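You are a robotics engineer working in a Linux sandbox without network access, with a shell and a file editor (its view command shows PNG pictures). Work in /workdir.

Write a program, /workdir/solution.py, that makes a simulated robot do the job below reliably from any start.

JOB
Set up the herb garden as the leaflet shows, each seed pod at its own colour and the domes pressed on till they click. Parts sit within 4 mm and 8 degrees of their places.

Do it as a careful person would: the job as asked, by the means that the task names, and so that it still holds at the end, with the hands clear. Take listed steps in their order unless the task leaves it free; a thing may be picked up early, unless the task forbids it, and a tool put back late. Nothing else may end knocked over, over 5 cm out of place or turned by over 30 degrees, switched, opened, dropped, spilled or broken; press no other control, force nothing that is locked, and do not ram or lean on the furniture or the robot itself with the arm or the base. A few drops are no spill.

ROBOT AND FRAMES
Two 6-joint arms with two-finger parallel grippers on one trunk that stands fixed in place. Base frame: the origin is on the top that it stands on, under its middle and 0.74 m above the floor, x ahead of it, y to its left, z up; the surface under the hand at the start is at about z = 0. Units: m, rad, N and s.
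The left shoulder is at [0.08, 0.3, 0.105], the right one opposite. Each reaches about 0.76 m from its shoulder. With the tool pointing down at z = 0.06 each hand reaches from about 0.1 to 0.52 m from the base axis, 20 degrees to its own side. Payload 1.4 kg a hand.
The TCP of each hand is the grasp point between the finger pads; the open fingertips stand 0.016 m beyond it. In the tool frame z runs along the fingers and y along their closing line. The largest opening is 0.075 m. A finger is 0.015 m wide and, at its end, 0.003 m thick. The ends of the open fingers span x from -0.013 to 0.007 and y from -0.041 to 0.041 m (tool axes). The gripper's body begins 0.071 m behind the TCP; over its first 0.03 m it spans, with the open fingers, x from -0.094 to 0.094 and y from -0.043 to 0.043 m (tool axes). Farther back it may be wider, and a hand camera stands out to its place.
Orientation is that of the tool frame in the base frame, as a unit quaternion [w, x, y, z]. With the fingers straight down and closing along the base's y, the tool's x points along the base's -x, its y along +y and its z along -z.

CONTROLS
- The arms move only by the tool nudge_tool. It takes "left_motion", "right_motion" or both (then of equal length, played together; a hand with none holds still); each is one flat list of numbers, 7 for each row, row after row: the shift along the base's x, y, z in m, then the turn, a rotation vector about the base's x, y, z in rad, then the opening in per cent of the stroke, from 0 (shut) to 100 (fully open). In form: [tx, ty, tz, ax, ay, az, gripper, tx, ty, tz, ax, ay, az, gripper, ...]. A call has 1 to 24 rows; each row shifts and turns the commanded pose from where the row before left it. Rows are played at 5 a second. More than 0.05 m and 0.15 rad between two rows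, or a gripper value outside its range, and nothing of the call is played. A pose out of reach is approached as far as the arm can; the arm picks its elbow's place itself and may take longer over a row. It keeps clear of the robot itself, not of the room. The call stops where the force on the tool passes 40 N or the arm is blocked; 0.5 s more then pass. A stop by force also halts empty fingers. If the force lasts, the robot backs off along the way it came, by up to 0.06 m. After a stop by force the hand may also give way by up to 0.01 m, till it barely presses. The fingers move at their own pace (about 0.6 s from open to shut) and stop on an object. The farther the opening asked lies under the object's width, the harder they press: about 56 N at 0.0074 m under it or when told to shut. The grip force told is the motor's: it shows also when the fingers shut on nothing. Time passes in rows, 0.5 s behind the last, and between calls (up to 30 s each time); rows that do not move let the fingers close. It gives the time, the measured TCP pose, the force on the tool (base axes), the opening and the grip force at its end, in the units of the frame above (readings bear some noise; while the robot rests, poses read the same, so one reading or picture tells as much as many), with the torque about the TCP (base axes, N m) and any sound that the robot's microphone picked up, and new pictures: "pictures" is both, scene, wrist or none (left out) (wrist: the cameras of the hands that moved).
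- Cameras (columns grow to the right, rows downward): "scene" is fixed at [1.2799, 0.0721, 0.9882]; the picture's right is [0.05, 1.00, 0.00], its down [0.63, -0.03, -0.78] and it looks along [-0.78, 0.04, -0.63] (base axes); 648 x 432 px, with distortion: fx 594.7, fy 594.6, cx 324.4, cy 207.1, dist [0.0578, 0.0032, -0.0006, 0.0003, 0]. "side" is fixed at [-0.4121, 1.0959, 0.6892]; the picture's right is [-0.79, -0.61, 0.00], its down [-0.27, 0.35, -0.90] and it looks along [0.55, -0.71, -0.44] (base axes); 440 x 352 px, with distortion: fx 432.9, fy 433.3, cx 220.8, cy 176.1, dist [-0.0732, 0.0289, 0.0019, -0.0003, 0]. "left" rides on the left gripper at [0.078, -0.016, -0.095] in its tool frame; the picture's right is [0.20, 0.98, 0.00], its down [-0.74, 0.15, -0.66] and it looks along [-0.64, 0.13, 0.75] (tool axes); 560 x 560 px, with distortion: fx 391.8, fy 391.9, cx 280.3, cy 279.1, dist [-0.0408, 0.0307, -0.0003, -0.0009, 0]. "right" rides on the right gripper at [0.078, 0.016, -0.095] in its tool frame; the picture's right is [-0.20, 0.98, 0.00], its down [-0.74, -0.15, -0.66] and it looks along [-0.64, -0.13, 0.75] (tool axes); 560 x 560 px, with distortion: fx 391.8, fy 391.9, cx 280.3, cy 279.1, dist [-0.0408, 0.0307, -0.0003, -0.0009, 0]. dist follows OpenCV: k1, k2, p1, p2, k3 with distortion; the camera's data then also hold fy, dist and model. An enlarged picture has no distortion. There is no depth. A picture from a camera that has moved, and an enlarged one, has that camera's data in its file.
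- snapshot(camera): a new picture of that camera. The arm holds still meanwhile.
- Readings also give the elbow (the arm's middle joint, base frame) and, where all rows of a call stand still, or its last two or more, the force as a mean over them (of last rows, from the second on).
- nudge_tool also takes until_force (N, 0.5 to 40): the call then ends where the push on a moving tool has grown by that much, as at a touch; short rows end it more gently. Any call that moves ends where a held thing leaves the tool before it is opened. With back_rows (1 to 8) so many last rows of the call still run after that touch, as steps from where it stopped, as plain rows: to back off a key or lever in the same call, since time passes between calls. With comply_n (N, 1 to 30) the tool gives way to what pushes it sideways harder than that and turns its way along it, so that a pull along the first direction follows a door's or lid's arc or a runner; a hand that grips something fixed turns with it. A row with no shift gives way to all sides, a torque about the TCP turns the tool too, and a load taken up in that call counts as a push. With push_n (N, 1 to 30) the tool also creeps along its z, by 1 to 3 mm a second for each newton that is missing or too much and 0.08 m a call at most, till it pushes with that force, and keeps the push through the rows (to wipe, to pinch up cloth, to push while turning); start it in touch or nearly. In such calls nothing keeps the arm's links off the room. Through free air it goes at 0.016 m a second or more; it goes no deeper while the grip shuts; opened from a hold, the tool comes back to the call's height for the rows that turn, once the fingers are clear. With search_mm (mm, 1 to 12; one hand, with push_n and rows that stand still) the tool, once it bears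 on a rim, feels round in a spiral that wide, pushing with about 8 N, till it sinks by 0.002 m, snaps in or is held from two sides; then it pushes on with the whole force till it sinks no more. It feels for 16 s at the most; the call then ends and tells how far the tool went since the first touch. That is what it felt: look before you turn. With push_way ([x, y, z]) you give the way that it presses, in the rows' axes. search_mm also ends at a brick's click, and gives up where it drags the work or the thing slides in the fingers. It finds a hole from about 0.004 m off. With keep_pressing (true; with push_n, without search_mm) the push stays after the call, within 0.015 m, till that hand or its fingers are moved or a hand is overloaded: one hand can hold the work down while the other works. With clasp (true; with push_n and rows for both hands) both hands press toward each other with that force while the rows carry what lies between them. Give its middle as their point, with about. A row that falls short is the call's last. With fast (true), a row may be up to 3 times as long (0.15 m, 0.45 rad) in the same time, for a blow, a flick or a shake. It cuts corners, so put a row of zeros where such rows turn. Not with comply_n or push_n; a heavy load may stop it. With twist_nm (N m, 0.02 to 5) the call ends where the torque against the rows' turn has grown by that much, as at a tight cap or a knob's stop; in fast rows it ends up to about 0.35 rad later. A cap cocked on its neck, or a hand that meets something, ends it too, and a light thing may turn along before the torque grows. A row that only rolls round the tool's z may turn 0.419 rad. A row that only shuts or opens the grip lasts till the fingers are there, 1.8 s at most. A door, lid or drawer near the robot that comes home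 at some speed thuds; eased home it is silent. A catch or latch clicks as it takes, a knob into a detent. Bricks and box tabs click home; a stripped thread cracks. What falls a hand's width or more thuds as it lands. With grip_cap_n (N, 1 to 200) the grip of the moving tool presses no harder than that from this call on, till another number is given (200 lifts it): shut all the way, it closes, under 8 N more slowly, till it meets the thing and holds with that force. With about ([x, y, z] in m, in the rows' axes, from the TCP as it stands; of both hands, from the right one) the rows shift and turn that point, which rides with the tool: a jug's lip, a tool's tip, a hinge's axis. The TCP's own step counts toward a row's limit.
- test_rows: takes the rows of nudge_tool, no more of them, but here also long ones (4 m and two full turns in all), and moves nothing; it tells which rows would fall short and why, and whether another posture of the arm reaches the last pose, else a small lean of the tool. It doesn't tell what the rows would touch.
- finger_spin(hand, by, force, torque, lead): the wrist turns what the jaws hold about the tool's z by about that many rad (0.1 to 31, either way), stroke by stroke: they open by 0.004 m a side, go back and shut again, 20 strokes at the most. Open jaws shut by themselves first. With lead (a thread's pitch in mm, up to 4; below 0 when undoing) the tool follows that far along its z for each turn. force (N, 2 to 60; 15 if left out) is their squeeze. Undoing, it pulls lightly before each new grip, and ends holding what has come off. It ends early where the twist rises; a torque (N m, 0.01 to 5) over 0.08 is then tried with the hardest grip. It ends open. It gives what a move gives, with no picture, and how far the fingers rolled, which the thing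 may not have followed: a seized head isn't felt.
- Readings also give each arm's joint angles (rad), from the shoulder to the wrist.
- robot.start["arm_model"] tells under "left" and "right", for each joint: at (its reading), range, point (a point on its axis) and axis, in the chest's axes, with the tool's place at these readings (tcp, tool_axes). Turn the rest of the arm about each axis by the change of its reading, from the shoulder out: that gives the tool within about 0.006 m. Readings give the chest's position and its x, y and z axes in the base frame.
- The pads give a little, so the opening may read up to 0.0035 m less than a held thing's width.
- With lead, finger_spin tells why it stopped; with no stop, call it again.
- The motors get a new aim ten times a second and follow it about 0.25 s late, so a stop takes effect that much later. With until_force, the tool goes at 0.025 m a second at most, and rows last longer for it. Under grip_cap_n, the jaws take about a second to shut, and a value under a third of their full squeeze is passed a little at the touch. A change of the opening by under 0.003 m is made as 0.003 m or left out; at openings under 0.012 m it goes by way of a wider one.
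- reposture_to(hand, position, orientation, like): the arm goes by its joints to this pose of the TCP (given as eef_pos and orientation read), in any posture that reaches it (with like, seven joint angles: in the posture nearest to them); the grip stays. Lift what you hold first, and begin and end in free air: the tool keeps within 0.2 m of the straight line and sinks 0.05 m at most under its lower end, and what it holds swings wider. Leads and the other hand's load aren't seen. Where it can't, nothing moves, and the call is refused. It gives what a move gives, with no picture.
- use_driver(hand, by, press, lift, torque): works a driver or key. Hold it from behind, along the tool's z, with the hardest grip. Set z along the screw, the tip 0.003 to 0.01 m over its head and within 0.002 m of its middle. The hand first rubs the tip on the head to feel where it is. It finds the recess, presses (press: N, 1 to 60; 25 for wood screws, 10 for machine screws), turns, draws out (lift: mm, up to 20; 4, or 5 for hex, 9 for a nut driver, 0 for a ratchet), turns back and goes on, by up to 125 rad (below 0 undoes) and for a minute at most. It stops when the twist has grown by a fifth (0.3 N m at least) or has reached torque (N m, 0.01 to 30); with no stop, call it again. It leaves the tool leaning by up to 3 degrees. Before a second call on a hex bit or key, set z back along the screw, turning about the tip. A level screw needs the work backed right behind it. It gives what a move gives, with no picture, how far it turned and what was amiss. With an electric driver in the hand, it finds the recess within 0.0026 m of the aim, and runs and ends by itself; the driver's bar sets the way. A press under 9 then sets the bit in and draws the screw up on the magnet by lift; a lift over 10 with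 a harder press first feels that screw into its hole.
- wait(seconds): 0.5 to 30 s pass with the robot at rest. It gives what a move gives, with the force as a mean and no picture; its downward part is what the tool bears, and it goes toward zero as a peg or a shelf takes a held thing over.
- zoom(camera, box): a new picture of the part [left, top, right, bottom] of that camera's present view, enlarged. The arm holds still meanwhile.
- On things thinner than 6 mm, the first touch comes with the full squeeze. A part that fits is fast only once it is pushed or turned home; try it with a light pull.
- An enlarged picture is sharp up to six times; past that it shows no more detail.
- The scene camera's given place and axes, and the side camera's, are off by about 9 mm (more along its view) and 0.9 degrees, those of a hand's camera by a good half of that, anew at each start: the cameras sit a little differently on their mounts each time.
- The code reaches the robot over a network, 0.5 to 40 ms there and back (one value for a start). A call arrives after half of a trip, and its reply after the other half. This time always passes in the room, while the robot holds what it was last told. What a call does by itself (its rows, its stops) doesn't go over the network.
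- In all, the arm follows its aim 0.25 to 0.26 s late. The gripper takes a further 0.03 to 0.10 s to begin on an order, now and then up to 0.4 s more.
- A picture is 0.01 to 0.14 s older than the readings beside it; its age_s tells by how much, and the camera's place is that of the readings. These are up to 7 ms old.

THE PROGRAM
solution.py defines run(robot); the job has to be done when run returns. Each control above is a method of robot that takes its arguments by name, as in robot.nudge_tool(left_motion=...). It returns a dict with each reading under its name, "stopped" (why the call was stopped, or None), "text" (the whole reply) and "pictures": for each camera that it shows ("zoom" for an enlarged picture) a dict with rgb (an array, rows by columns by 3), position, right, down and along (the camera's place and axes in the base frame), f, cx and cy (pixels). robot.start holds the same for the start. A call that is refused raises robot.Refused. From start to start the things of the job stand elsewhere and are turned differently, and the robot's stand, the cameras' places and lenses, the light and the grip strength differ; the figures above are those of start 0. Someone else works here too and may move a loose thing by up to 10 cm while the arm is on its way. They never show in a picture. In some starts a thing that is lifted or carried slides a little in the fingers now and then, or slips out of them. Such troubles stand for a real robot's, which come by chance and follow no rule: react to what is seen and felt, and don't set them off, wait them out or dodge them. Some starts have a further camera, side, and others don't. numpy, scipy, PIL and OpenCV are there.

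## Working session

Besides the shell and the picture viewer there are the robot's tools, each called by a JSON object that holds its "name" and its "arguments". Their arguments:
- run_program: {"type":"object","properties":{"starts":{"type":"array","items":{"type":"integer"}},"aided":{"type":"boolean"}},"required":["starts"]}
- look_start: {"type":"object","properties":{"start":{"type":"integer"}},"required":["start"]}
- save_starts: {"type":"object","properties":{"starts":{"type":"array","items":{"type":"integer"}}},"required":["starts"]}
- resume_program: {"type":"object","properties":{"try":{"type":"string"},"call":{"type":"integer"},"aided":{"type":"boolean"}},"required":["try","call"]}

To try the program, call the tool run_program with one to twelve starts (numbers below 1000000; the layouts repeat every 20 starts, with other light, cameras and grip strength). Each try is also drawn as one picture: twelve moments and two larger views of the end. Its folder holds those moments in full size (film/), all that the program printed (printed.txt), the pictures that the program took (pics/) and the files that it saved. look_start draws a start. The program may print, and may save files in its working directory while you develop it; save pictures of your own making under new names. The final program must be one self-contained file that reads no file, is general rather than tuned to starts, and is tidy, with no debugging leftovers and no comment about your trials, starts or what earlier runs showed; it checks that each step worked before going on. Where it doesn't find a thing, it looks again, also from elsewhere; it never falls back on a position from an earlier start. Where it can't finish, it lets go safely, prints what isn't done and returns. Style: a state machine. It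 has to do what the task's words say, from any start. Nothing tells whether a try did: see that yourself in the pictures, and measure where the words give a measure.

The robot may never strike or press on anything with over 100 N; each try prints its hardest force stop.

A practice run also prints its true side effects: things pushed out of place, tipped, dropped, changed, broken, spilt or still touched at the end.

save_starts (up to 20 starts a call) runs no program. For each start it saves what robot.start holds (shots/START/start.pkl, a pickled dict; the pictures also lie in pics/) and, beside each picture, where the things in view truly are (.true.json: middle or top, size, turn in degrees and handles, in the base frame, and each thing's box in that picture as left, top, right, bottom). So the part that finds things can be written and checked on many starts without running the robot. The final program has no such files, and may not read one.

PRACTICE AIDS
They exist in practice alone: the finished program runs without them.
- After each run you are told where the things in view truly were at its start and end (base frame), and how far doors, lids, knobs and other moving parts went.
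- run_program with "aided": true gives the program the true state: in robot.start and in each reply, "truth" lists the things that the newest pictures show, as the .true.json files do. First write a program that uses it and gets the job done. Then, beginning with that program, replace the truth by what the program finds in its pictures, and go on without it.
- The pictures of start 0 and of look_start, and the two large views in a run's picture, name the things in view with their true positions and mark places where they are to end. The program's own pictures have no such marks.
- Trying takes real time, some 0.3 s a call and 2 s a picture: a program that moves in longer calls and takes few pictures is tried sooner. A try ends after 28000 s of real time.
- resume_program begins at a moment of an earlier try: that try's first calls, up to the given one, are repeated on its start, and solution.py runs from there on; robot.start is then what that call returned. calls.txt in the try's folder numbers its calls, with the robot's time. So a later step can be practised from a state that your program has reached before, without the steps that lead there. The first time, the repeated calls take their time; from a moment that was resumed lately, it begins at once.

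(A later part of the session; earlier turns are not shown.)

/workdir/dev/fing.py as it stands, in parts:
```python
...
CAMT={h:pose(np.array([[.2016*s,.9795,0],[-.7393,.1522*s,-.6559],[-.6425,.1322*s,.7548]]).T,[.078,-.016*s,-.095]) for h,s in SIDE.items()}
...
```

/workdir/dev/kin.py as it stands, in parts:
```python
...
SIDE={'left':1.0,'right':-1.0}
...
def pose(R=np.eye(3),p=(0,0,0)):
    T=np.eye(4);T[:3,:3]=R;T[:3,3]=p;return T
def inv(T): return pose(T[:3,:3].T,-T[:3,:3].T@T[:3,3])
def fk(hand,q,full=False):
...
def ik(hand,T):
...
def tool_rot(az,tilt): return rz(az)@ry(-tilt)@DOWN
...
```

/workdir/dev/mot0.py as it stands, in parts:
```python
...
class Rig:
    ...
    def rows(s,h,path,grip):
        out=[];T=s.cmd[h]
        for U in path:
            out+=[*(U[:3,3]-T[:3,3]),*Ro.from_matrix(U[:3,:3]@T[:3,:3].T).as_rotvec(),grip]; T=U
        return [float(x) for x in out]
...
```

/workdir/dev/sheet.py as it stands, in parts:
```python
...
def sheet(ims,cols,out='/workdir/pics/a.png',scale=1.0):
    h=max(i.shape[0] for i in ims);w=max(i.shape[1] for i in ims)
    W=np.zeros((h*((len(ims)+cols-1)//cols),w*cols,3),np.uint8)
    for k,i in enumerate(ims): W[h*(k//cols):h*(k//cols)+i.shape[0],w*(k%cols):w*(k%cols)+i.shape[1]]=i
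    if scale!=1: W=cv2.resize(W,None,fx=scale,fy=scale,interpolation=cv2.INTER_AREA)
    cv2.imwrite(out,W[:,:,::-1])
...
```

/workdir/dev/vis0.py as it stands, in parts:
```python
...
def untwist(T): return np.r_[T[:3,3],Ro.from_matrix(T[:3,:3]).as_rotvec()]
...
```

View /workdir/start0/pics/000_scene.png

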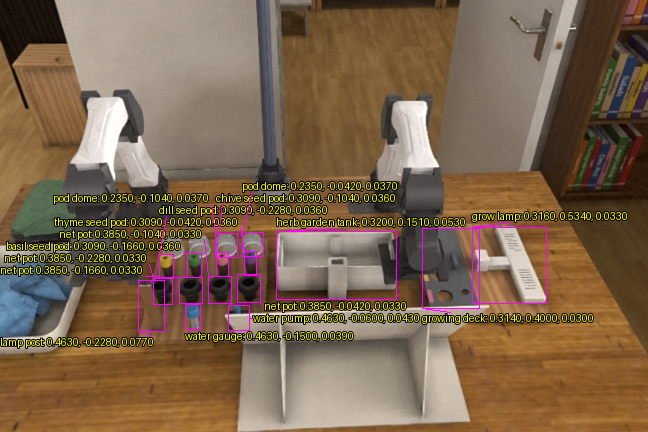

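```bash
cd /workdir && cat dev/fit0.py dev/fit1.py dev/fing.py dev/err.py dev/e3.py dev/sheet.py dev/show.py
```

```text
import sys;sys.path.insert(0,'/workdir/dev')
from mod0 import *
import pickle,json,glob
from sheet import sheet
from scipy.optimize import least_squares
np.set_printoptions(precision=4,suppress=True,linewidth=170)
def world(start):
    d={}
    for f in glob.glob(f'/workdir/shots/{start%20}/pics/*.true.json'):
        for t in json.load(open(f))['things']: d[t['name']]=t
    W=[('tray',np.eye(4))]
    for n,k,off in(('tank','herb garden tank',-.014),('deck','growing deck',0),('lamp','grow lamp',.0485)):
        t=d[k];R=rz(np.radians(t['yaw']+90)); W.append((n,pose(R,np.r_[t['centre'][:2],t['foot_top_z'][0]]+R@[off,0,0])))
    for y in(-.042,-.104,-.166,-.228): W+=[('pot',pose(p=(.385,y,.004))),('pod',pose(p=(.309,y,.004))),('dome',pose(p=(.235,y,.016)))]
    W+=[('pump',pose(p=(.463,-.06,.016))),('gauge',pose(p=(.463,-.15,.004))),('post',pose(p=(.463,-.228,.004)))]
    return W
def visible(pic,C,M,W,mask=None):
    out=[]
    for n,T in W:
        eye=apply(inv(T),C[:3,3]); P,Tn,w,I=M[n].edges(eye); X=apply(inv(C)@T,P); U=pic.project(X)
        ok=(w>0)&(X[:,2]>.03)&(U>4).all(1)&(U<[pic.w-5,pic.h-5]).all(1)
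        Pw=apply(T,P)
        for m,S in W:
            i=np.flatnonzero(ok)
            if len(i): ok[i[M[m].hides(apply(inv(S),C[:3,3]),apply(inv(S),Pw[i]))]]=False
        D=pic.project(apply(inv(C)@T,P+1e-4*Tn))-U; N=unit(D[:,::-1]*[1,-1])
        if mask is not None:
            i=np.flatnonzero(ok); ok[i[mask[U[i,1].astype(int),U[i,0].astype(int)]]]=False
        i=np.flatnonzero(ok); out.append((i,U[i],N[i],w[i]))
    return out
def draw(pic,V,flip=False,scale=1):
    im=cv2.resize(pic.rgb,None,fx=scale,fy=scale,interpolation=cv2.INTER_CUBIC)
    for i,U,N,w in V:
        for u,n in zip((U+.5)*scale-.5,N):
            t=n[::-1]*[1,-1]*2; cv2.line(im,tuple(((u-t)*16).round().astype(int)),tuple(((u+t)*16).round().astype(int)),(255,0,0),1,cv2.LINE_AA,4)
    return im[::-1,::-1] if flip else im
def loadpic(f):
    p=json.load(open(f[:-4]+'.json')); p['rgb']=cv2.imread(f)[:,:,::-1].copy(); return p
if __name__=='__main__':
    M=models(PAR); L=pickle.load(open('runs/005_start11/log.pkl','rb')); W=world(11); ims=[]
    for k in(0,2,4,7,9,15):
        pic=Pic(L[k]); ims.append(draw(pic,visible(pic,pic.T,M,W),True))
    sheet(ims,3)
from fit0 import *
def omaps(pic,blur=2.0):
    gx=cv2.Sobel(pic.F,cv2.CV_32F,1,0)/8; gy=cv2.Sobel(pic.F,cv2.CV_32F,0,1)/8
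    xx,xy,yy=(gx*gx).sum(2),(gx*gy).sum(2),(gy*gy).sum(2); out=[]
    for k in range(12):
        c,s=np.cos(k*np.pi/12),np.sin(k*np.pi/12)
        a=np.sqrt(np.maximum(c*c*xx+2*c*s*xy+s*s*yy,0)); b=np.sqrt(np.maximum(s*s*xx-2*c*s*xy+c*c*yy,0))
        g=np.maximum(a-1.5*b,0); g=g/(g+.04); out.append(cv2.GaussianBlur(cv2.dilate(g,np.ones((3,3))),(0,0),blur))
    return np.array(out)
def coarse(pic,C,M,W,R=45,mask=None):
    O=omaps(pic); best=(-1,)
    for roll in np.radians([-3,-1.5,0,1.5,3]):
      for dz in(-.008,0,.008):
        C1=C@pose(rz(roll),(0,0,dz)); V=visible(pic,C1,M,W,mask); U=np.vstack([v[1] for v in V]);N=np.vstack([v[2] for v in V]);w=np.concatenate([v[3] for v in V])
        b=np.round(np.arctan2(N[:,1],N[:,0])/np.pi*12).astype(int)%12
        d=np.arange(-R,R+1,2); X=np.clip(U[:,0,None,None].round().astype(int)+d[None,None,:],0,pic.w-1);Y=np.clip(U[:,1,None,None].round().astype(int)+d[None,:,None],0,pic.h-1)
        S=np.tensordot(w,O[b[:,None,None],Y,X],1)/w.sum(); j,i=np.unravel_index(S.argmax(),S.shape)
        if S.max()>best[0]: best=(S.max(),C1@twist([0,0,0,d[j]/pic.f[0],-d[i]/pic.f[0],0]))
    return best[1]
def match(pic,V,R):
    out=[]
    for i,U,N,w in V:
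        if not len(i): out.append((i,U,N,w)); continue
        G=pic.profiles(U,N,R); d=np.arange(-R,R+1)
        pk=(G[:,1:-1]>=G[:,2:])&(G[:,1:-1]>G[:,:-2]); S=pk*(G/(G+.04))[:,1:-1]*np.exp(-.5*(d[1:-1]/(R*.6))**2)
        k=S.argmax(1)+1; r=np.arange(len(k)); a,b,c=G[r,k-1],G[r,k],G[r,k+1]; o=d[k]+np.clip(.5*(a-c)/np.minimum(a-2*b+c,-1e-9),-.5,.5)
        ok=(S.max(1)>0)&(b>.012); out.append((i[ok],(U+N*o[:,None])[ok],N[ok],(w*b/(b+.04))[ok]))
    return out
def resid(pic,C,M,W,Q):
    r=[]
    for (n,T),(i,U,N,w) in zip(W,Q):
        if len(i):
            P=M[n].edges(apply(inv(T),C[:3,3]))[0][i]; r.append(((pic.project(apply(inv(C)@T,P))-U)*N).sum(1))
    return np.concatenate(r) if r else np.zeros(0)
def refine(pic,C,M,W,Rs=(10,7,5,4,3),mask=None):
    for R in Rs:
        Q=match(pic,visible(pic,C,M,W,mask),R); w=np.concatenate([q[3] for q in Q])
        r=resid(pic,C,M,W,Q); J=np.array([(resid(pic,C@twist(e*1e-5),M,W,Q)-r)/1e-5 for e in np.eye(6)]).T; x=np.zeros(6)
        for it in range(8):
            ww=w/(1+((r+J@x)/(R*.25))**2); x=-np.linalg.solve((J.T*ww)@J+np.diag([1/.01**2]*3+[1/.05**2]*3),(J.T*ww)@r)
        C=C@twist(x)
    return C
def fmask(p):
    if p.get('cam') not in SIDE: return None
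    m=np.zeros((560,560),np.uint8); cv2.fillPoly(m,[np.array([(0,350),(165,180),(200,230),(215,560),(0,560)]),np.array([(560,330),(400,195),(365,230),(350,560),(560,560)]),np.array([(0,430),(560,430),(560,560),(0,560)])],1)
    if p['box'] is not None:
        k=p['f']/391.8; m=cv2.warpAffine(m,np.array([[k,0,p['cx']-k*280.3],[0,k,p['cy']-k*279.1]]),p['rgb'].shape[1::-1])
    return m>0
if __name__=='__main__':
    M=models(PAR); views=[]
    for run in('005_start11','003_start11'):
        for k,p in enumerate(pickle.load(open(f'runs/{run}/log.pkl','rb'))):
            if p['tag']=='gripper' or p['cam']=='side' or (run[:3]=='003' and k==3): continue
            pic=Pic(p);W=world(11);mask=fmask(p)
            if p['box'] is None: C=refine(pic,coarse(pic,pic.T,M,W,mask=mask),M,W,mask=mask); views.append(dict(ps=[p],C=C,start=11)); print(run,k,p['cam'],untwist(inv(pic.T)@C)*[1e3,1e3,1e3,57.3,57.3,57.3])
            else: views[-1]['ps'].append(p)
    for s in range(20):
        p=pickle.load(open(f'shots/{s}/start.pkl','rb'))['pictures']['scene']; pic=Pic(p); W=world(s)
        C=refine(pic,coarse(pic,pic.T,M,W,24),M,W,(5,4,3,3)); views.append(dict(ps=[p],C=C,start=s)); print(s,untwist(inv(pic.T)@C)*[1e3,1e3,1e3,57.3,57.3,57.3])
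        if s==13: views[-1]['ps']+=[loadpic(f'runs/002_start13/pics/00{i}_zoom.png') for i in(7,8)]
    pickle.dump(views,open('dev/views.pkl','wb'))
from fit1 import *
CAMT={h:pose(np.array([[.2016*s,.9795,0],[-.7393,.1522*s,-.6559],[-.6425,.1322*s,.7548]]).T,[.078,-.016*s,-.095]) for h,s in SIDE.items()}
for h in SIDE:
    u,_,v=np.linalg.svd(CAMT[h][:3,:3]); CAMT[h][:3,:3]=u@v
def finger(v):
    # tip in, tip out, far knee, far base, near base, outer knee, outer knee2
    v=v/1000; s=Shape()
    ti=np.array([v[0],0,v[1]]); to=np.array([v[0],v[2],v[1]]); fk_=np.array([v[3],0,v[4]]); fb=np.array([v[5],v[13],-.06]); nb=np.array([v[6],v[14],-.04]); k1=v[7:10]; k2=v[10:13]
    s.line(fk_,fb,(0,-1,0),(-.8,0,.6),n=24); s.line(ti,nb,(0,-1,0),(1,0,0.1),n=16,crease=.3); s.line(to,k1,(1,0,.1),n=10); s.line(k1,k2,(1,0,.1),n=20); s.line(ti,to,(1,0,.1),n=3,w=2); s.line(ti+(fk_-ti)*.4,fk_,(0,-1,0),(-.6,0,.8),n=5)
    return s
def fres(pic,h,m,F,w,Q=None,R=0):
    C=CAMT[h]@twist(m); out=[]
    for j,g in enumerate((1,-1)):
        S=np.diag([1,g,1]); o=np.array([0,g*w/2,0]); P,T,wt,_=F.edges(S@(C[:3,3]-o)); X=apply(inv(C),P@S+o); U=pic.project(X)
        if Q is None:
            i=np.flatnonzero((wt>0)&(U>5).all(1)&(U<[555,450]).all(1)); N=unit((pic.project(apply(inv(C),(P+1e-4*T)@S+o))-U)[:,::-1]*[1,-1]); out.append((i,U[i],N[i],wt[i]))
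        else: i,V,N,_=Q[j]; out.append(((U[i]-V)*N).sum(1))
    return out if Q is None else np.concatenate(out)
if __name__=='__main__':
    pic=Pic(pickle.load(open('shots/6/start.pkl','rb'))['pictures']['left'])
    obs={'tip':[(-1,.075,155,203.5),(1,.075,380.7,242),(-1,.0225,235,217),(1,.0225,308.6,229.3)],'k1':[(-1,.075,113,248.5),(1,.075,416.4,297),(-1,.0225,204,265.7),(1,.0225,336.4,286.4)],'k2':[(1,.075,515.7,410),(-1,.0225,85,383),(1,.0225,410,390)],'fk':[(-1,.075,160,221),(1,.075,366.4,265.7),(1,.0225,298.6,251.4)],'bc':[(-1,.075,58.6,381),(1,.075,450,425.7),(1,.0225,337.9,412.9)]}
    def f(x):
        C=CAMT['left']@twist(x[:6]); r=[x[:6]/([.003]*3+[.006]*3),(x[6:9]-[0,.0015,.016])/.001]
        for k,o in enumerate(obs.values()):
            p=x[6+3*k:9+3*k]
            for g,w,u,v in o: r.append(pic.project(apply(inv(C),np.array([p[0],g*(w/2+p[1]),p[2]])))-[u,v])
        return np.concatenate(r)
    x=least_squares(f,np.zeros(21)).x; print(x[:6],'\n',x[6:].reshape(-1,3)*1000)
    p=x[6:].reshape(-1,3)*1000; C=CAMT['left']@twist(x[:6]); d=C[:3,:3]@pic.ray([351.4,456.4])[0]; q=(C[:3,3]+d*(.0375-C[1,3])/d[1])*1000
    fb=p[3,0]+(q[0]-p[3,0])*(-60-p[3,2])/(q[2]-p[3,2]); nb=p[0,0]+(p[4,0]-p[0,0])*(-40-p[0,2])/(p[4,2]-p[0,2])
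    v=np.r_[p[0,0],p[0,2],3,p[3,0],p[3,2],fb,nb,p[1],p[2],0,0]; v=np.r_[6.59,15.87,2.92,-5.67,15.16,-55,7.2,7.17,7.34,-11.79,7.16,22.74,-48.93,2.5,2.5]
    G={}
    for s in range(20):
        st=pickle.load(open(f'shots/{s}/start.pkl','rb'))
        for h in SIDE: G[s,h]=[(Pic(st['pictures'][h]),st[h+'_width'])]
    for run,s in(('006_start1',1),('006_start6',6),('003_start11',11)):
        for p in pickle.load(open(f'runs/{run}/log.pkl','rb')):
            if p['cam'] in SIDE and p['box'] is None and p['w'][p['cam']]>.01: G[s,p['cam']].append((Pic(p),p['w'][p['cam']]))
    F=finger(v); ms=pickle.load(open('dev/fing.pkl','rb'))[1]
    for (s,h),L in G.items():
        if (s,h) in ms: continue
        pic,w=L[0]; O=omaps(pic); best=(-1,)
        for dz in np.arange(-.009,.01,.003):
          for dx in np.arange(-.009,.0091,.001):
            for dy in np.arange(-.009,.0091,.001):
                if (s,h) in ms: continue
                V=fres(pic,h,np.array([dx,dy,dz,0,0,0]),F,w); U=np.vstack([a[1] for a in V]).round().astype(int);N=np.vstack([a[2] for a in V])
                sc=O[np.round(np.arctan2(N[:,1],N[:,0])/np.pi*12).astype(int)%12,U[:,1],U[:,0]].mean()
                if sc>best[0]: best=(sc,np.array([dx,dy,dz,0,0,0]))
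        ms[s,h]=best[1]
    keys=list(G); n=15+6*len(keys)
    for R in(8,8,6,5,4,3,3):
        F=finger(v); Fs=[finger(v+e*.01) for e in np.eye(15)]; rows=[]
        for k,key in enumerate(keys):
            m=ms[key];h=key[1]
            for pic,w in G[key]:
                Q=match(pic,fres(pic,h,m,F,w),R); r=fres(pic,h,m,F,w,Q)
                J=[(fres(pic,h,m,Fk,w,Q)-r)/.01 for Fk in Fs]+[(fres(pic,h,m+e*1e-5,F,w,Q)-r)/1e-5 for e in np.eye(6)]
                rows.append((np.r_[:15,15+6*k:21+6*k],np.array(J).T,r,np.concatenate([q[3] for q in Q])/len(G[key])**.5))
        sg=np.r_[np.full(15,2.),([.003]*3+[.006]*3)*len(keys)]; x0=np.r_[np.zeros(15),-np.concatenate([ms[k] for k in keys])]; x=np.zeros(n)
        for it in range(8):
            H=np.diag(1/sg**2); g=-x0/sg**2
            for idx,J,r,w in rows:
                ww=w/(1+((r+J@x[idx])/(R*.2))**2); H[np.ix_(idx,idx)]+=(J.T*ww)@J; g[idx]+=(J.T*ww)@r
            x=-np.linalg.solve(H,g)
        v=v+x[:15]
        for k,key in enumerate(keys): ms[key]=ms[key]+x[15+6*k:21+6*k]
        print(R,np.median(np.abs(np.concatenate([r[2] for r in rows]))),v.round(2))
    A=np.array(list(ms.values()))*[1e3,1e3,1e3,57.3,57.3,57.3]; print(A.mean(0),A.std(0),np.abs(A).max(0)); print(A[0::2].mean(0),A[1::2].mean(0))
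    pickle.dump((v,ms),open('dev/fing.pkl','wb'))
    sheet([draw(G[k][j][0],fres(G[k][j][0],k[1],ms[k],finger(v),G[k][j][1]))[170:470] for k,j in(((0,'left'),0),((3,'right'),0),((6,'left'),4),((6,'right'),4))],2)
from fing import *
v,ms=pickle.load(open('dev/fing.pkl','rb')); views=pickle.load(open('dev/views.pkl','rb'))
U=np.array([1e3]*3+[57.3]*3)
def grav(h,q):
    def pot(q):
        T,S,E,W,P=fk(h,q,True); return 1.5*(S[2]+E[2])/2+1.0*(E[2]+W[2])/2+.45*W[2]+.4*P[2]+.7*(T@[-.04,0,-.1,1])[2]
    return np.array([(pot(q+e*1e-5)-pot(q))/1e-5*9.81 for e in np.eye(6)])
for s in(1,6):
  for h in SIDE:
    V=[x for x in views if x['start']==s and x['ps'][0].get('cam')==h]; Q=np.array([x['ps'][0]['q'][h] for x in V]); Ts=[x['C']@inv(CAMT[h]@twist(ms[s,h])) for x in V]
    G=np.array([grav(h,q) for q in Q]); D=np.sign(np.diff(Q,axis=0,prepend=Q[:1]))
    print(s,h)
    for name in('bj','bjt','bjg','bjs','bjd','bjgd','bjtgds'):
        def f(x):
            x=x.reshape(6,6)*np.array([[c in name] for c in 'bjtgds']); O=pose(p=(.06,.3*SIDE[h],0))
            return np.array([untwist(inv(O@twist(x[0])@inv(O)@fk(h,q+x[1]-x[3]*g-x[4]*d-x[5]*np.tanh(g/.1))@twist(x[2]))@T) for q,g,d,T in zip(Q,G,D,Ts)])*U
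        x=least_squares(lambda x:np.r_[(f(x)/[.5,.5,.5,.15,.15,.15]).ravel(),x/np.r_[[.005]*3,[.02]*9,[.002]*3,[.01]*3,[.005]*18]],np.zeros(36),loss='soft_l1').x; r=f(x); x=x.reshape(6,6)
        print('   ',name.ljust(7),(1.48*np.median(np.abs(r),0)).round(2),*[(x[i]*(U if c in 'bt' else 57.3)).round(1) for i,c in enumerate('bjtgds') if c in name and name in('bjg','bjd','bjt')])
CAMT={h:pose(np.array([[.2016*s,.9795,0],[-.7393,.1522*s,-.6559],[-.6425,.1322*s,.7548]]).T,[.078,-.016*s,-.095]) for h,s in SIDE.items()}
PTS=np.array([[x,y,z] for x,z in((0,.016),(-.09,-.07),(.01,-.07),(.095,-.085)) for y in(-.045,.045)])
def safe(h,T):
    P=PTS@T[:3,:3].T+T[:3,3]
    if margin(h,T)<.06 or P[:,2].min()<.125 or P[:,0].max()>.5: return False
    if (P[:,2].min()<.175) and np.linalg.norm(P[:,:2]-[.463,-.228],axis=1).min()<.09: return False
    if np.linalg.norm(P[:,:2],axis=1).min()<.13: return False
    return True
def viewpose(h,P,rng,el=None,dist=None):
    for k in range(40000):
        az=np.arctan2(P[1]-.3*SIDE[h],P[0]-.06)+(rng.uniform(-1.9,1.9) if el is not None else rng.normal(0,.5)); tilt=np.radians(rng.uniform(0,35) if el is None else el+rng.normal(0,3+k/2000))
        R=tool_rot(az,tilt); d=rng.uniform(*(dist or (.17,.4))); C=R@CAMT[h][:3,:3]
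        c=np.array(P)-C@np.array([rng.normal(0,.1),rng.uniform(-.42,-.25),1])*d
        T=pose(R,c-R@CAMT[h][:3,3])
        if safe(h,T): return T
def run(robot):
    g=Rig(robot); rng=np.random.default_rng(1)
    tr={t['name']:np.array(t['centre']) for t in robot.start['truth']}
    tank=tr['herb garden tank']; deck=tr['growing deck']; lamp=tr['grow lamp']
    for h in SIDE: g.goto(h,[0.33,0.3*SIDE[h],0.24],25)
    def visit(h,T):
        P=g.jpath(h,T)
        if not all(safe(h,U) or margin(h,U)<.06 for U in P):
            q=ik(h,g.cmd[h]);q1=ik(h,T); qh=ik(h,pose(tool_rot(0,.4),[.33,.3*SIDE[h],.25])); qh[0]=q[0]; g.play(h,g.jpath(h,fk(h,qh))); qh[0]=q1[0]; g.play(h,g.jpath(h,fk(h,qh))); P=g.jpath(h,T)
        g.play(h,P); g.snap(h)
    for h,pts in(('left',[tank,deck,lamp,tank,[.31,-.1,.03]]),('right',[[.31,-.14,.03],[.385,-.1,.03],tank-[0,.03,0],[.25,-.14,.03],[.43,-.14,.03]])):
        g.goto('left' if h=='right' else 'right',[.25,-.42*SIDE[h],.24],25)
        for k in range(20):
            g.grip[h]=[100,100,60,30][k%4]
            T=viewpose(h,pts[k%5],rng)
            if T is not None: visit(h,T)
        g.grip[h]=100
        if h=='left': L=[(tank+[0,.06,-.02],.075,-22),(tank+[0,-.06,0],.075,-22),(tank+[.055,0,.05],.03,-15),(tank+[.0,.06,-.04],.04,-12),(deck+[.06,0,-.01],.075,-22),(deck+[-.06,0,-.01],.075,-22),(lamp+[0,-.01,0],.075,-22),(lamp+[0,-.01,0],.075,25)]
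        else: L=[([.385,-.166,.05],.04,-22),([.44,-.1,.04],.07,-10)]
        for P,half,el in L:
            T=viewpose(h,P,rng,el,(.17,.27))
            if T is not None: visit(h,T); g.close(h,P,half,'z')
    g.save()
import sys,pickle,numpy as np,cv2
def sheet(ims,cols,out='/workdir/pics/a.png',scale=1.0):
    h=max(i.shape[0] for i in ims);w=max(i.shape[1] for i in ims)
    W=np.zeros((h*((len(ims)+cols-1)//cols),w*cols,3),np.uint8)
    for k,i in enumerate(ims): W[h*(k//cols):h*(k//cols)+i.shape[0],w*(k%cols):w*(k%cols)+i.shape[1]]=i
    if scale!=1: W=cv2.resize(W,None,fx=scale,fy=scale,interpolation=cv2.INTER_AREA)
    cv2.imwrite(out,W[:,:,::-1])
if __name__=='__main__':
    L=pickle.load(open(sys.argv[1]+'/log.pkl','rb'))
    idx=[int(x) for x in sys.argv[3].split(',')] if len(sys.argv)>3 and sys.argv[3]!='all' else range(len(L))
    sheet([(L[i]['rgb'][::-1,::-1] if L[i]['cam'] in('left','right') else L[i]['rgb']) for i in idx],int(sys.argv[2]),scale=float(sys.argv[4]) if len(sys.argv)>4 else 1)
from fit1 import *
views=pickle.load(open('dev/views.pkl','rb')); Ws=pickle.load(open('dev/Ws.pkl','rb')); M=models({**PAR,**json.load(open('dev/par.json'))}); ims=[]
for a in sys.argv[2:]:
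    i,j=map(int,a.split('.')); v=views[i]; p=v['ps'][j]; pic=Pic(p); ims.append(draw(pic,visible(pic,v['C'],M,Ws[v['start']],fmask(p)),p.get('cam') in SIDE))
sheet(ims,int(sys.argv[1]))
```

```bash
cd /workdir && ls runs/006_start1 runs/006_start1/pics | head -30; cat runs/006_start1/calls.txt | head -20; python3 -c "
import pickle
s=pickle.load(open('shots/0/start.pkl','rb'))
print(s.keys()); print(s['text'][:3000]); 
for k,p in s['pictures'].items(): print(k,{a:(b if a!='rgb' else b.shape) for a,b in p.items()})
"; cat shots/0/pics/000_scene.true.json | head -c 3000
```

```text
runs/006_start1:
calls.txt
film
film.png
log.pkl
pics
printed.txt
solution.py

runs/006_start1/pics:
000_left.json
000_left.png
000_right.json
000_right.png
000_scene.json
000_scene.png
000_side.json
000_side.png
006_left.json
006_left.png
008_left.json
008_left.png
011_left.json
011_left.png
014_left.json
014_left.png
016_left.json
016_left.png
019_left.json
019_left.png
1 1.8 s nudge_tool
2 3.3 s nudge_tool
3 5.1 s nudge_tool
4 6.7 s nudge_tool
5 6.7 s snapshot
6 9.3 s nudge_tool
7 9.3 s snapshot
8 11.3 s nudge_tool
9 11.3 s snapshot
10 16.3 s nudge_tool
11 16.3 s snapshot
12 18.9 s nudge_tool
13 18.9 s snapshot
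14 21.5 s nudge_tool
15 21.5 s snapshot
16 24.3 s nudge_tool
17 24.3 s snapshot
18 26.1 s nudge_tool
19 26.1 s snapshot
20 29.7 s nudge_tool
dict_keys(['stopped', 'text', 'time', 'left_eef_pos', 'left_orientation', 'left_wrist_force', 'left_wrist_torque', 'left_width', 'left_grip_force', 'left_joint angles', 'left_elbow', 'right_eef_pos', 'right_orientation', 'right_wrist_force', 'right_wrist_torque', 'right_width', 'right_grip_force', 'right_joint angles', 'right_elbow', 'chest position', 'chest axes', 'pictures', 'arm_model'])
time: 0.0
left_eef_pos: [0.3974, 0.2951, 0.1081]
left_orientation: [-0.008, 0.0, 1.0, -0.003]
left_wrist_force: [-0.7, -0.6, -0.2]
left_wrist_torque: [0.0, 0.0, 0.03]
left_width: 0.0749
left_grip_force: 0.0
left_joint angles: [0.01, 0.442, 0.0, 1.353, 1.361, 1.564, 0.01]
left_elbow: [0.193, 0.2988, 0.3438]
right_eef_pos: [0.3968, -0.2958, 0.1198]
right_orientation: [-0.016, 0.003, 1.0, 0.003]
right_wrist_force: [0.0, 0.3, -0.6]
right_wrist_torque: [0.0, -0.03, -0.02]
right_width: 0.0749
right_grip_force: 0.1
right_joint angles: [0.007, 0.459, 0.0, 1.285, 1.431, 1.564, 0.012]
right_elbow: [0.1971, -0.299, 0.342]
chest position: [0.0001, -0.0001, 0.105]
chest axes: [[1.0, 0.0, 0.0], [0.0, 1.0, 0.0], [0.0, 0.0, 1.0]]
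scene {'position': array([1.2799, 0.0721, 0.9882]), 'right': array([0.0455, 0.999 , 0.    ]), 'down': array([ 0.6256, -0.0285, -0.7796]), 'along': array([-0.7788,  0.0355, -0.6262]), 'f': 594.7, 'cx': 324.4, 'cy': 207.1, 'fy': 594.6, 'dist': array([ 0.0578,  0.0032, -0.0006,  0.0003,  0.    ]), 'model': 'radial', 'age_s': 0.07, 'rgb': (432, 648, 3)}
right {'position': array([ 0.3228, -0.2805,  0.2175]), 'right': array([ 2.071e-01,  9.784e-01, -5.000e-04]), 'down': array([ 0.7589, -0.1603,  0.6312]), 'along': array([ 0.6174, -0.1312, -0.7756]), 'f': 391.8, 'cx': 280.3, 'cy': 279.1, 'fy': 391.9, 'dist': array([-0.0408,  0.0307, -0.0003, -0.0009,  0.    ]), 'model': 'radial', 'age_s': 0.035, 'rgb': (560, 560, 3)}
left {'position': array([0.3207, 0.2791, 0.2047]), 'right': array([-0.2044,  0.9788, -0.0038]), 'down': array([0.7486, 0.1587, 0.6438]), 'along': array([ 0.6308,  0.1288, -0.7652]), 'f': 391.8, 'cx': 280.3, 'cy': 279.1, 'fy': 391.9, 'dist': array([-0.0408,  0.0307, -0.0003, -0.0009,  0.    ]), 'model': 'radial', 'age_s': 0.049, 'rgb': (560, 560, 3)}
side {'position': array([-0.4121,  1.0959,  0.6892]), 'right': array([-0.7925, -0.6098,  0.    ]), 'down': array([-0.2656,  0.3452, -0.9002]), 'along': array([ 0.5489, -0.7134, -0.4356]), 'f': 432.9, 'cx': 220.8, 'cy': 176.1, 'fy': 433.3, 'dist': array([-0.0732,  0.0289,  0.0019, -0.0003,  0.    ]), 'model': 'radial', 'age_s': 0.039, 'rgb': (352, 440, 3)}
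{"time_s": 0.0, "things": [{"name": "herb garden tank", "centre": [0.32, 0.151, 0.053], "size": [0.266, 0.143, 0.105], "yaw": -92.0, "tilt": 0, "foot_top_z": [0.0, 0.105], "box": [276, 231, 396, 299]}, {"name": "water pump", "centre": [0.463, -0.06, 0.043], "size": [0.04, 0.03, 0.054], "yaw": -90.0, "tilt": 0, "foot_top_z": [0.016, 0.07], "box": [228, 305, 249, 330]}, {"name": "growing deck", "centre": [0.314, 0.4, 0.03], "size": [0.257, 0.106, 0.028], "yaw": -1.0, "tilt": 0, "foot_top_z": [0.016, 0.044], "box": [422, 228, 479, 308]}, {"name": "water gauge", "centre": [0.463, -0.15, 0.039], "size": [0.025, 0.025, 0.069], "yaw": -90.0, "tilt": 0, "foot_top_z": [0.004, 0.073], "box": [185, 304, 200, 329]}, {"name": "net pot", "centre": [0.385, -0.042, 0.033], "size": [0.048, 0.046, 0.058], "yaw": -90.0, "tilt": 0, "foot_top_z": [0.004, 0.062], "box": [237, 274, 260, 302]}, {"name": "basil seed pod", "centre": [0.309, -0.166, 0.036], "size": [0.024, 0.023, 0.064], "yaw": -90.0, "tilt": 0, "foot_top_z": [0.004, 0.068], "box": [187, 253, 201, 277]}, {"name": "net pot", "centre": [0.385, -0.104, 0.033], "size": [0.048, 0.046, 0.058], "yaw": -90.0, "tilt": 0, "foot_top_z": [0.004, 0.062], "box": [208, 276, 231, 303]}, {"name": "thyme seed pod", "centre": [0.309, -0.042, 0.036], "size": [0.024, 0.023, 0.064], "yaw": -90.0, "tilt": 0, "foot_top_z": [0.004, 0.068], "box": [244, 251, 256, 275]}, {"name": "net pot", "centre": [0.385, -0.166, 0.033], "size": [0.048, 0.046, 0.058], "yaw": -90.0, "tilt": 0, "foot_top_z": [0.004, 0.062], "box": [179, 277, 202, 303]}, {"name": "dill seed pod", "centre": [0.309, -0.228, 0.036], "size": [0.024, 0.023, 0.064], "yaw": -90.0, "tilt": 0, "foot_top_z": [0.004, 0.068], "box": [159, 254, 173, 278]}, {"name": "net pot", "centre": [0.385, -0.228, 0.033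], "size": [0.048, 0.046, 0.058], "yaw": -90.0, "tilt": 0, "foot_top_z": [0.004, 0.062], "box": [153, 278, 172, 304]}, {"name": "chive seed pod", "centre": [0.309, -0.104, 0.036], "size": [0.024, 0.023, 0.064], "yaw": -90.0, "tilt": 0, "foot_top_z": [0.004, 0.068], "box": [216, 252, 228, 276]}, {"name": "lamp post", "centre": [0.463, -0.228, 0.077], "size": [0.024, 0.014, 0.145], "yaw": -90.0, "tilt": 0, "foot_top_z": [0.004, 0.149], "box": [138, 280, 164, 331]}, {"name": "grow lamp", "centre": [0.316, 0.534, 0.033], "size": [0.236, 0.125, 0.034], "yaw": 179.0, "tilt": 0, "foot_top_z": [0.016, 0.05], "box": [472, 227, 546, 303]}, {"name": "pod dome", "centre": [0.235, -0.042, 0.037], "size": [0.048, 0.048, 0.042], "yaw": -90.0, "tilt": 0, "foot_top_z": [0.016, 0.058], "box": [242, 232, 263, 256]}, {"name": "pod dome", "centre": [0.235, -0.104, 0.037], "size": [0.048, 0.048, 0.042], "yaw": -90.0, "tilt": 0, "foot_top_z": [0.016, 0.058], "box": [215, 233, 237, 257]}]}
```

View /workdir/start0/pics/000_side.png

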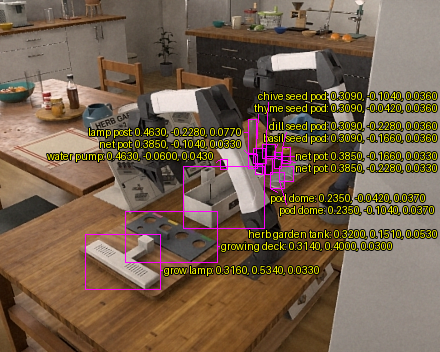

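View /workdir/start0/pics/000_left.png

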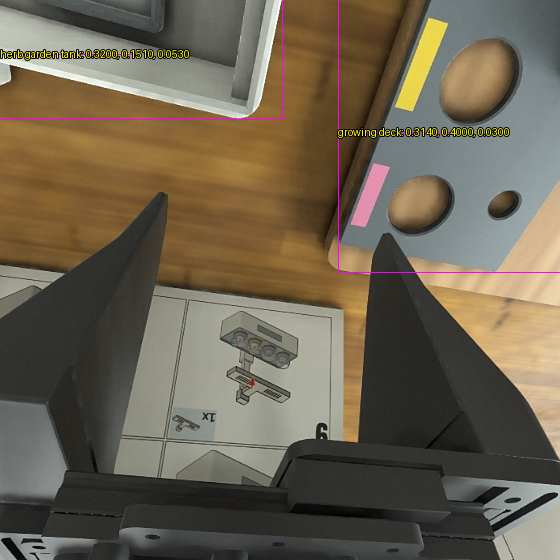

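View /workdir/start0/pics/000_right.png

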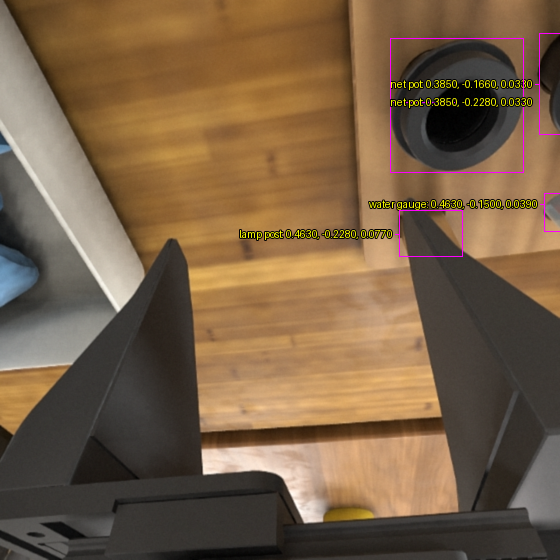

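```bash
cd /workdir && cat > dev/t.py <<'E'
from fing import *
A=[]
for s in range(20):
    st=pickle.load(open(f'shots/{s}/start.pkl','rb'))
    for h in SIDE:
        q=np.delete(st[h+'_joint angles'],2); T=fk(h,q); o=st[h+'_orientation']
        E=pose(Ro.from_quat([*o[1:],o[0]]).as_matrix(),st[h+'_eef_pos']); C=Pic(st['pictures'][h]).T@inv(CAMT[h])
        A.append(np.r_[untwist(inv(T)@E),untwist(inv(E)@C),untwist(inv(T)@C)]*np.tile([1e3]*3+[57.3]*3,3))
A=np.array(A); print(A[0::2].mean(0).reshape(3,6),A[1::2].mean(0).reshape(3,6),A[0::2].std(0).reshape(3,6),sep='\n')
print(st['left_eef_pos'],st['left_orientation'],st['left_joint angles'],st['chest position'],st['chest axes'])
print(repr(st['left_orientation'][0]),repr(st['left_joint angles'][1]))
sheet([pickle.load(open(f'shots/{s}/start.pkl','rb'))['pictures']['scene']['rgb'] for s in range(20)],4,scale=.62)
E
python3 dev/t.py
```

```text
[[ 0.0457  0.0299 -0.007  -0.0051  0.018  -0.03  ]
 [-0.1544  0.0516 -0.2867 -0.0066 -0.0422 -0.0721]
 [-0.1088  0.0817 -0.2937 -0.0117 -0.0242 -0.102 ]]
[[ 0.0386 -0.0004 -0.0207  0.0232  0.0037  0.0221]
 [-0.1542 -0.0192 -0.0575 -0.0126 -0.0234  0.0732]
 [-0.1155 -0.0195 -0.0786  0.0106 -0.0197  0.0953]]
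[[0.2097 0.1908 0.2258 0.0493 0.0844 0.049 ]
 [0.5161 0.339  0.1953 0.0652 0.0846 0.062 ]
 [0.6522 0.4331 0.2942 0.0698 0.0646 0.0658]]
[0.3939, 0.2953, 0.1165] [-0.013, 0.0, 1.0, -0.003] [0.009, 0.44, 0.0, 1.326, 1.403, 1.564, 0.009] [0.0001, 0.0, 0.1051] [[1.0, 0.0, 0.0], [0.0, 1.0, 0.0], [0.0, 0.0, 1.0]]
-0.013 0.44
```

View /workdir/pics/a.png

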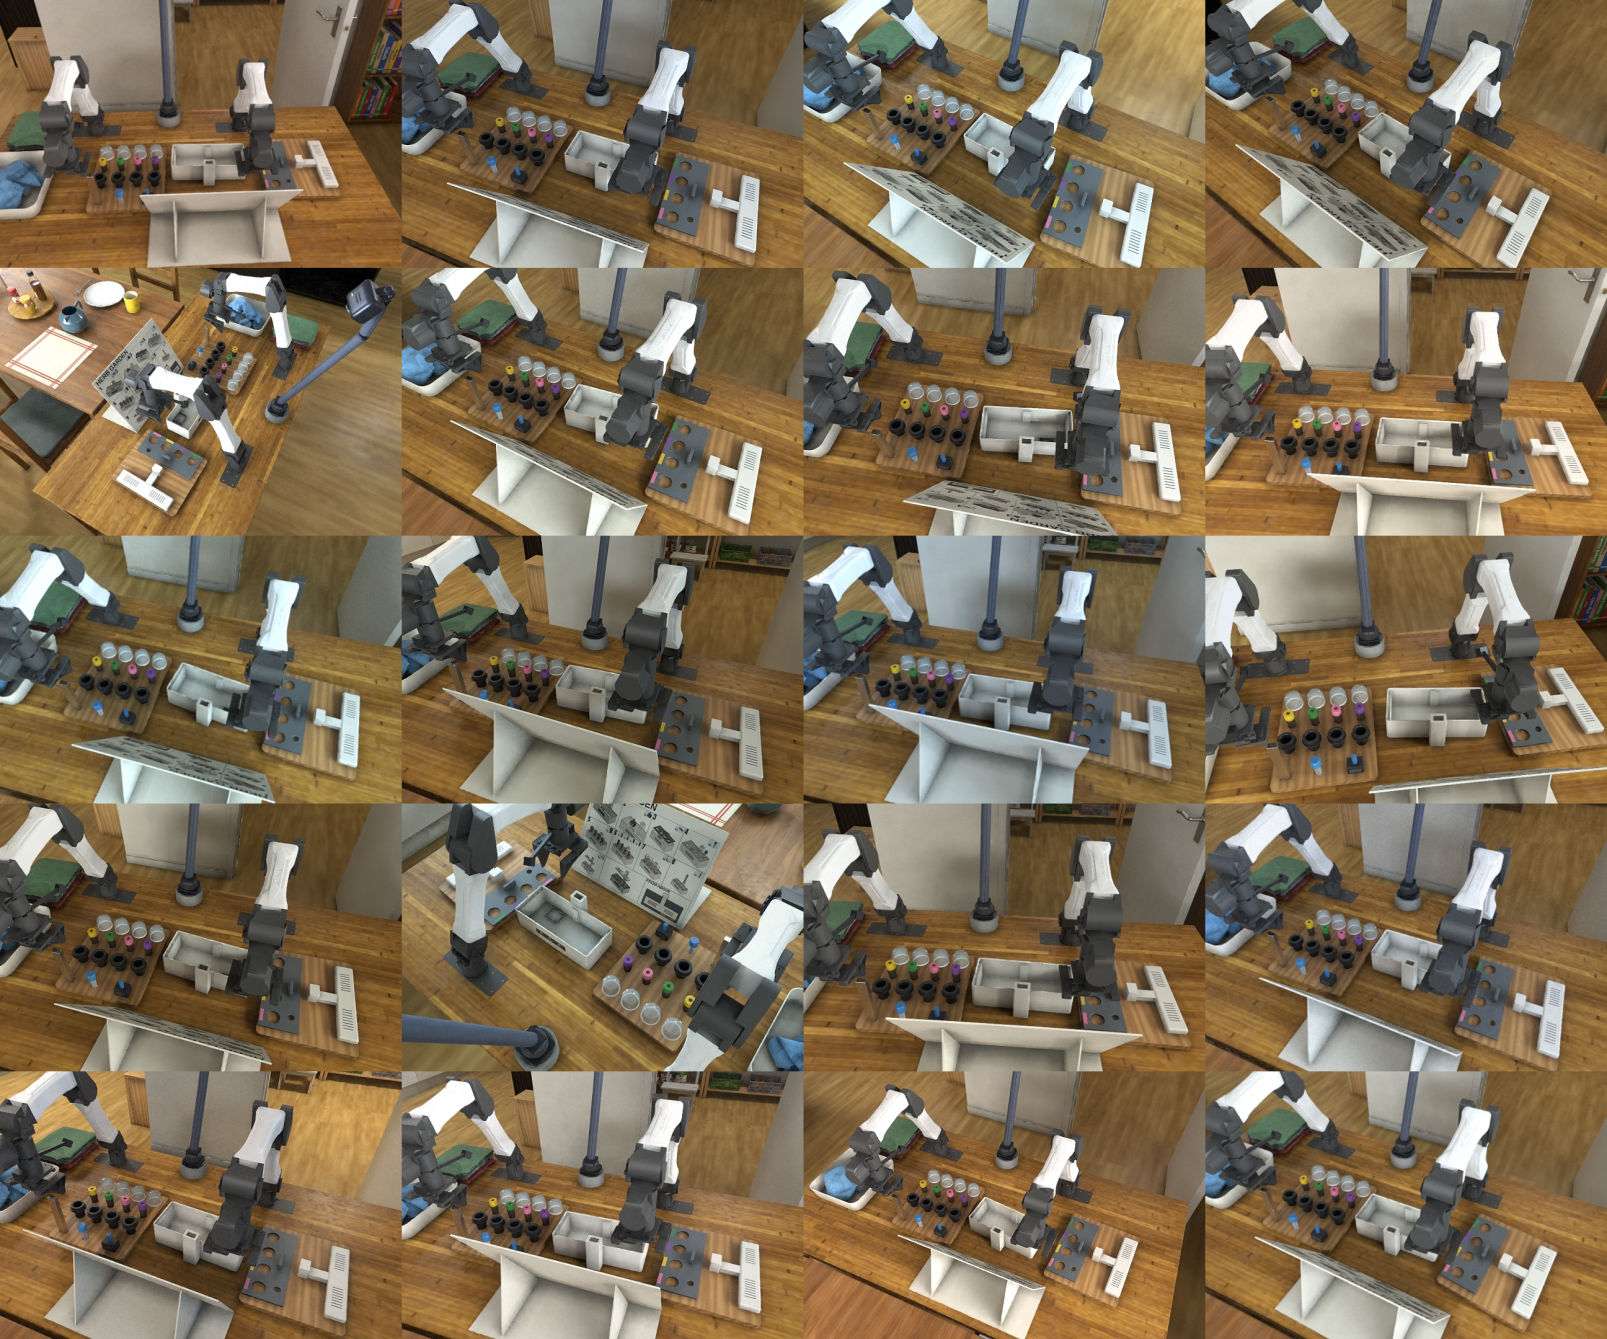

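```bash
cd /workdir && cat > dev/e4.py <<'E'
def run(robot):
    g=Rig(robot); D=[]
    def both(qs,n=1,rest=0):
        kw={}
        for h in SIDE:
            q0=ik(h,g.cmd[h]); P=[fk(h,q0+(qs[h]-q0)*k/n) for k in range(1,n+1)]; P+=[P[-1]]*rest
            kw[h+'_motion']=g.rows(h,P,100.); g.cmd[h]=P[-1]
        g.last=robot.nudge_tool(**kw); rec(qs)
    def rec(qs):
        D.append({h:dict(qc=qs[h].copy(),q=np.delete(g.last[h+'_joint angles'],2),p=g.last[h+'_eef_pos'],F=g.last[h+'_wrist_force'],M=g.last[h+'_wrist_torque'],t=g.last['time']) for h in SIDE})
    for r,z,tilt,az,roll in((.3,.2,20,0,0),(.45,.21,35,-.3,.2),(.22,.2,15,.2,-.6),(.55,.22,50,-.75,.3)):
        qs={h:ik(h,pose(tool_rot((az+roll)*s if r<.5 else (.75+roll)*s,np.radians(tilt)),[.06+r*np.cos(az),s*(.3+r*np.sin(az if r<.5 else .75)),z])) for h,s in SIDE.items()}
        both(qs,20); g.last=robot.wait(seconds=1); rec(qs); g.last=robot.wait(seconds=5); rec(qs)
        for a in [.2,.4,.6,.8,1,1.2,1.4,1.6,1.8,2,1.8,1.6,1.4,1.2,1,.8,.6,.4,.2,0,-.2,-.4,-.6,-.8,-1,0,.5,1,-1,1,-.5,.5,-.3,.3,2,-2,0]:
            both({h:qs[h]+np.radians(a)*np.array([1,1,-1,1,1,1]) for h in SIDE})
    print(g.last['text'])
    pickle.dump(D,open('ctl.pkl','wb'))
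E
cat dev/kin.py dev/mot0.py dev/e4.py > solution.py
```

```text
(no output)
```

{"name": "run_program", "arguments": {"starts": [2,5]}}

```text
start 2: the program ran to its end; ended at 155 s after 160 calls; force stops 0; side effects: none; picture: runs/007_start2/film.png
truly, at the start (base frame, m): herb garden tank middle [0.312, 0.165, 0.053], turned -92.0 degrees; water pump middle [0.463, -0.06, 0.043], turned -90.0 degrees; growing deck middle [0.338, 0.409, 0.03], turned 8.0 degrees; water gauge middle [0.463, -0.15, 0.039], turned -90.0 degrees; net pot middle [0.385, -0.042, 0.033], turned -90.0 degrees; basil seed pod middle [0.309, -0.166, 0.036], turned -90.0 degrees; net pot middle [0.385, -0.104, 0.033], turned -90.0 degrees; thyme seed pod middle [0.309, -0.042, 0.036], turned -90.0 degrees; net pot middle [0.385, -0.166, 0.033], turned -90.0 degrees; dill seed pod middle [0.309, -0.228, 0.036], turned -90.0 degrees; net pot middle [0.385, -0.228, 0.033], turned -90.0 degrees; chive seed pod middle [0.309, -0.104, 0.036], turned -90.0 degrees; lamp post middle [0.463, -0.228, 0.077], turned -90.0 degrees; grow lamp middle [0.32, 0.543, 0.033], turned -172.0 degrees; pod dome middle [0.235, -0.042, 0.037], turned -90.0 degrees; pod dome middle [0.235, -0.104, 0.037], turned -90.0 degrees
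truly, at the end (base frame, m): herb garden tank middle [0.312, 0.165, 0.053], turned -92.0 degrees; water pump middle [0.463, -0.06, 0.043], turned -90.0 degrees; growing deck middle [0.338, 0.409, 0.03], turned 8.0 degrees; water gauge middle [0.463, -0.15, 0.039], turned -90.0 degrees; net pot middle [0.385, -0.042, 0.033], turned -90.0 degrees; basil seed pod middle [0.309, -0.166, 0.036], turned -90.0 degrees; net pot middle [0.385, -0.104, 0.033], turned -90.0 degrees; thyme seed pod middle [0.309, -0.042, 0.036], turned -90.0 degrees; net pot middle [0.385, -0.166, 0.033], turned -90.0 degrees; dill seed pod middle [0.309, -0.228, 0.036], turned -90.0 degrees; net pot middle [0.385, -0.228, 0.033], turned -90.0 degrees; chive seed pod middle [0.309, -0.104, 0.036], turned -90.0 degrees; lamp post middle [0.463, -0.228, 0.077], turned -90.0 degrees; grow lamp middle [0.32, 0.543, 0.033], turned -172.0 degrees; pod dome middle [0.235, -0.042, 0.037], turned -90.0 degrees; pod dome middle [0.235, -0.104, 0.037], turned -90.0 degrees
time: 155.3
left_eef_pos: [0.4606, 0.6756, 0.217]
left_orientation: [0.364, -0.452, 0.787, 0.212]
left_wrist_force: [-7.4, -4.4, -5.3]
left_wrist_torque: [0.01, 0.01, -0.09]
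left_width: 0.075
left_grip_force: 0.0
left_joint angles: [-0.689, 0.565, 0.0, 0.925, 0.813, 1.843, 0.23]
left_elbow: [0.185, 0.4031, 0.328]
right_eef_pos: [0.4614, -0.6745, 0.222]
right_orientation: [0.368, 0.451, 0.785, -0.212]
right_wrist_force: [3.5, -3.5, 3.1]
right_wrist_torque: [0.06, 0.07, 0.07]
right_width: 0.075
right_grip_force: 0.0
right_joint angles: [-0.688, 0.564, 0.0, 0.911, 0.822, 1.843, 0.234]
right_elbow: [0.185, -0.4019, 0.328]
left joints allow a turn about the tool's z of: [2.269, -1.745]
right joints allow a turn about the tool's z of: [1.745, -2.269]
chest position: [-0.0, -0.0001, 0.105]
chest axes: [[1.0, 0.0, 0.0], [0.0, 1.0, 0.0], [0.0, 0.0, 1.0]]

start 5: the program ran to its end; ended at 157 s after 160 calls; force stops 0; side effects: none; picture: runs/007_start5/film.png
truly, at the start (base frame, m): herb garden tank middle [0.32, 0.162, 0.053], turned -82.0 degrees; water pump middle [0.463, -0.06, 0.043], turned -90.0 degrees; growing deck middle [0.335, 0.398, 0.03], turned 3.0 degrees; water gauge middle [0.463, -0.15, 0.039], turned -90.0 degrees; net pot middle [0.385, -0.042, 0.033], turned -90.0 degrees; basil seed pod middle [0.309, -0.166, 0.036], turned -90.0 degrees; net pot middle [0.385, -0.104, 0.033], turned -90.0 degrees; thyme seed pod middle [0.309, -0.042, 0.036], turned -90.0 degrees; net pot middle [0.385, -0.166, 0.033], turned -90.0 degrees; dill seed pod middle [0.309, -0.228, 0.036], turned -90.0 degrees; net pot middle [0.385, -0.228, 0.033], turned -90.0 degrees; chive seed pod middle [0.309, -0.104, 0.036], turned -90.0 degrees; lamp post middle [0.463, -0.228, 0.077], turned -90.0 degrees; grow lamp middle [0.327, 0.532, 0.033], turned -177.0 degrees; pod dome middle [0.235, -0.042, 0.037], turned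 -90.0 degrees; pod dome middle [0.235, -0.104, 0.037], turned -90.0 degrees
truly, at the end (base frame, m): herb garden tank middle [0.32, 0.162, 0.053], turned -82.0 degrees; water pump middle [0.463, -0.06, 0.043], turned -90.0 degrees; growing deck middle [0.335, 0.398, 0.03], turned 3.0 degrees; water gauge middle [0.463, -0.15, 0.039], turned -90.0 degrees; net pot middle [0.385, -0.042, 0.033], turned -90.0 degrees; basil seed pod middle [0.309, -0.166, 0.036], turned -90.0 degrees; net pot middle [0.385, -0.104, 0.033], turned -90.0 degrees; thyme seed pod middle [0.309, -0.042, 0.036], turned -90.0 degrees; net pot middle [0.385, -0.166, 0.033], turned -90.0 degrees; dill seed pod middle [0.309, -0.228, 0.036], turned -90.0 degrees; net pot middle [0.385, -0.228, 0.033], turned -90.0 degrees; chive seed pod middle [0.309, -0.104, 0.036], turned -90.0 degrees; lamp post middle [0.463, -0.228, 0.077], turned -90.0 degrees; grow lamp middle [0.327, 0.532, 0.033], turned -177.0 degrees; pod dome middle [0.235, -0.042, 0.037], turned -90.0 degrees; pod dome middle [0.235, -0.104, 0.037], turned -90.0 degrees
time: 156.6
left_eef_pos: [0.4587, 0.676, 0.2251]
left_orientation: [0.37, -0.451, 0.784, 0.213]
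left_wrist_force: [-7.6, -5.5, -6.5]
left_wrist_torque: [0.02, -0.02, -0.12]
left_width: 0.0749
left_grip_force: 0.2
left_joint angles: [-0.693, 0.56, 0.0, 0.908, 0.826, 1.841, 0.23]
left_elbow: [0.1831, 0.402, 0.329]
right_eef_pos: [0.4597, -0.6745, 0.2229]
right_orientation: [0.367, 0.453, 0.784, -0.212]
right_wrist_force: [1.7, -2.6, 1.7]
right_wrist_torque: [0.05, 0.04, 0.11]
right_width: 0.0749
right_grip_force: 0.0
right_joint angles: [-0.689, 0.559, 0.0, 0.916, 0.822, 1.843, 0.234]
right_elbow: [0.1838, -0.4021, 0.3291]
left joints allow a turn about the tool's z of: [2.269, -1.745]
right joints allow a turn about the tool's z of: [1.745, -2.269]
chest position: [-0.0, 0.0, 0.105]
chest axes: [[1.0, 0.0, 0.0], [0.0, 1.0, 0.0], [0.0, 0.0, 1.0]]
```

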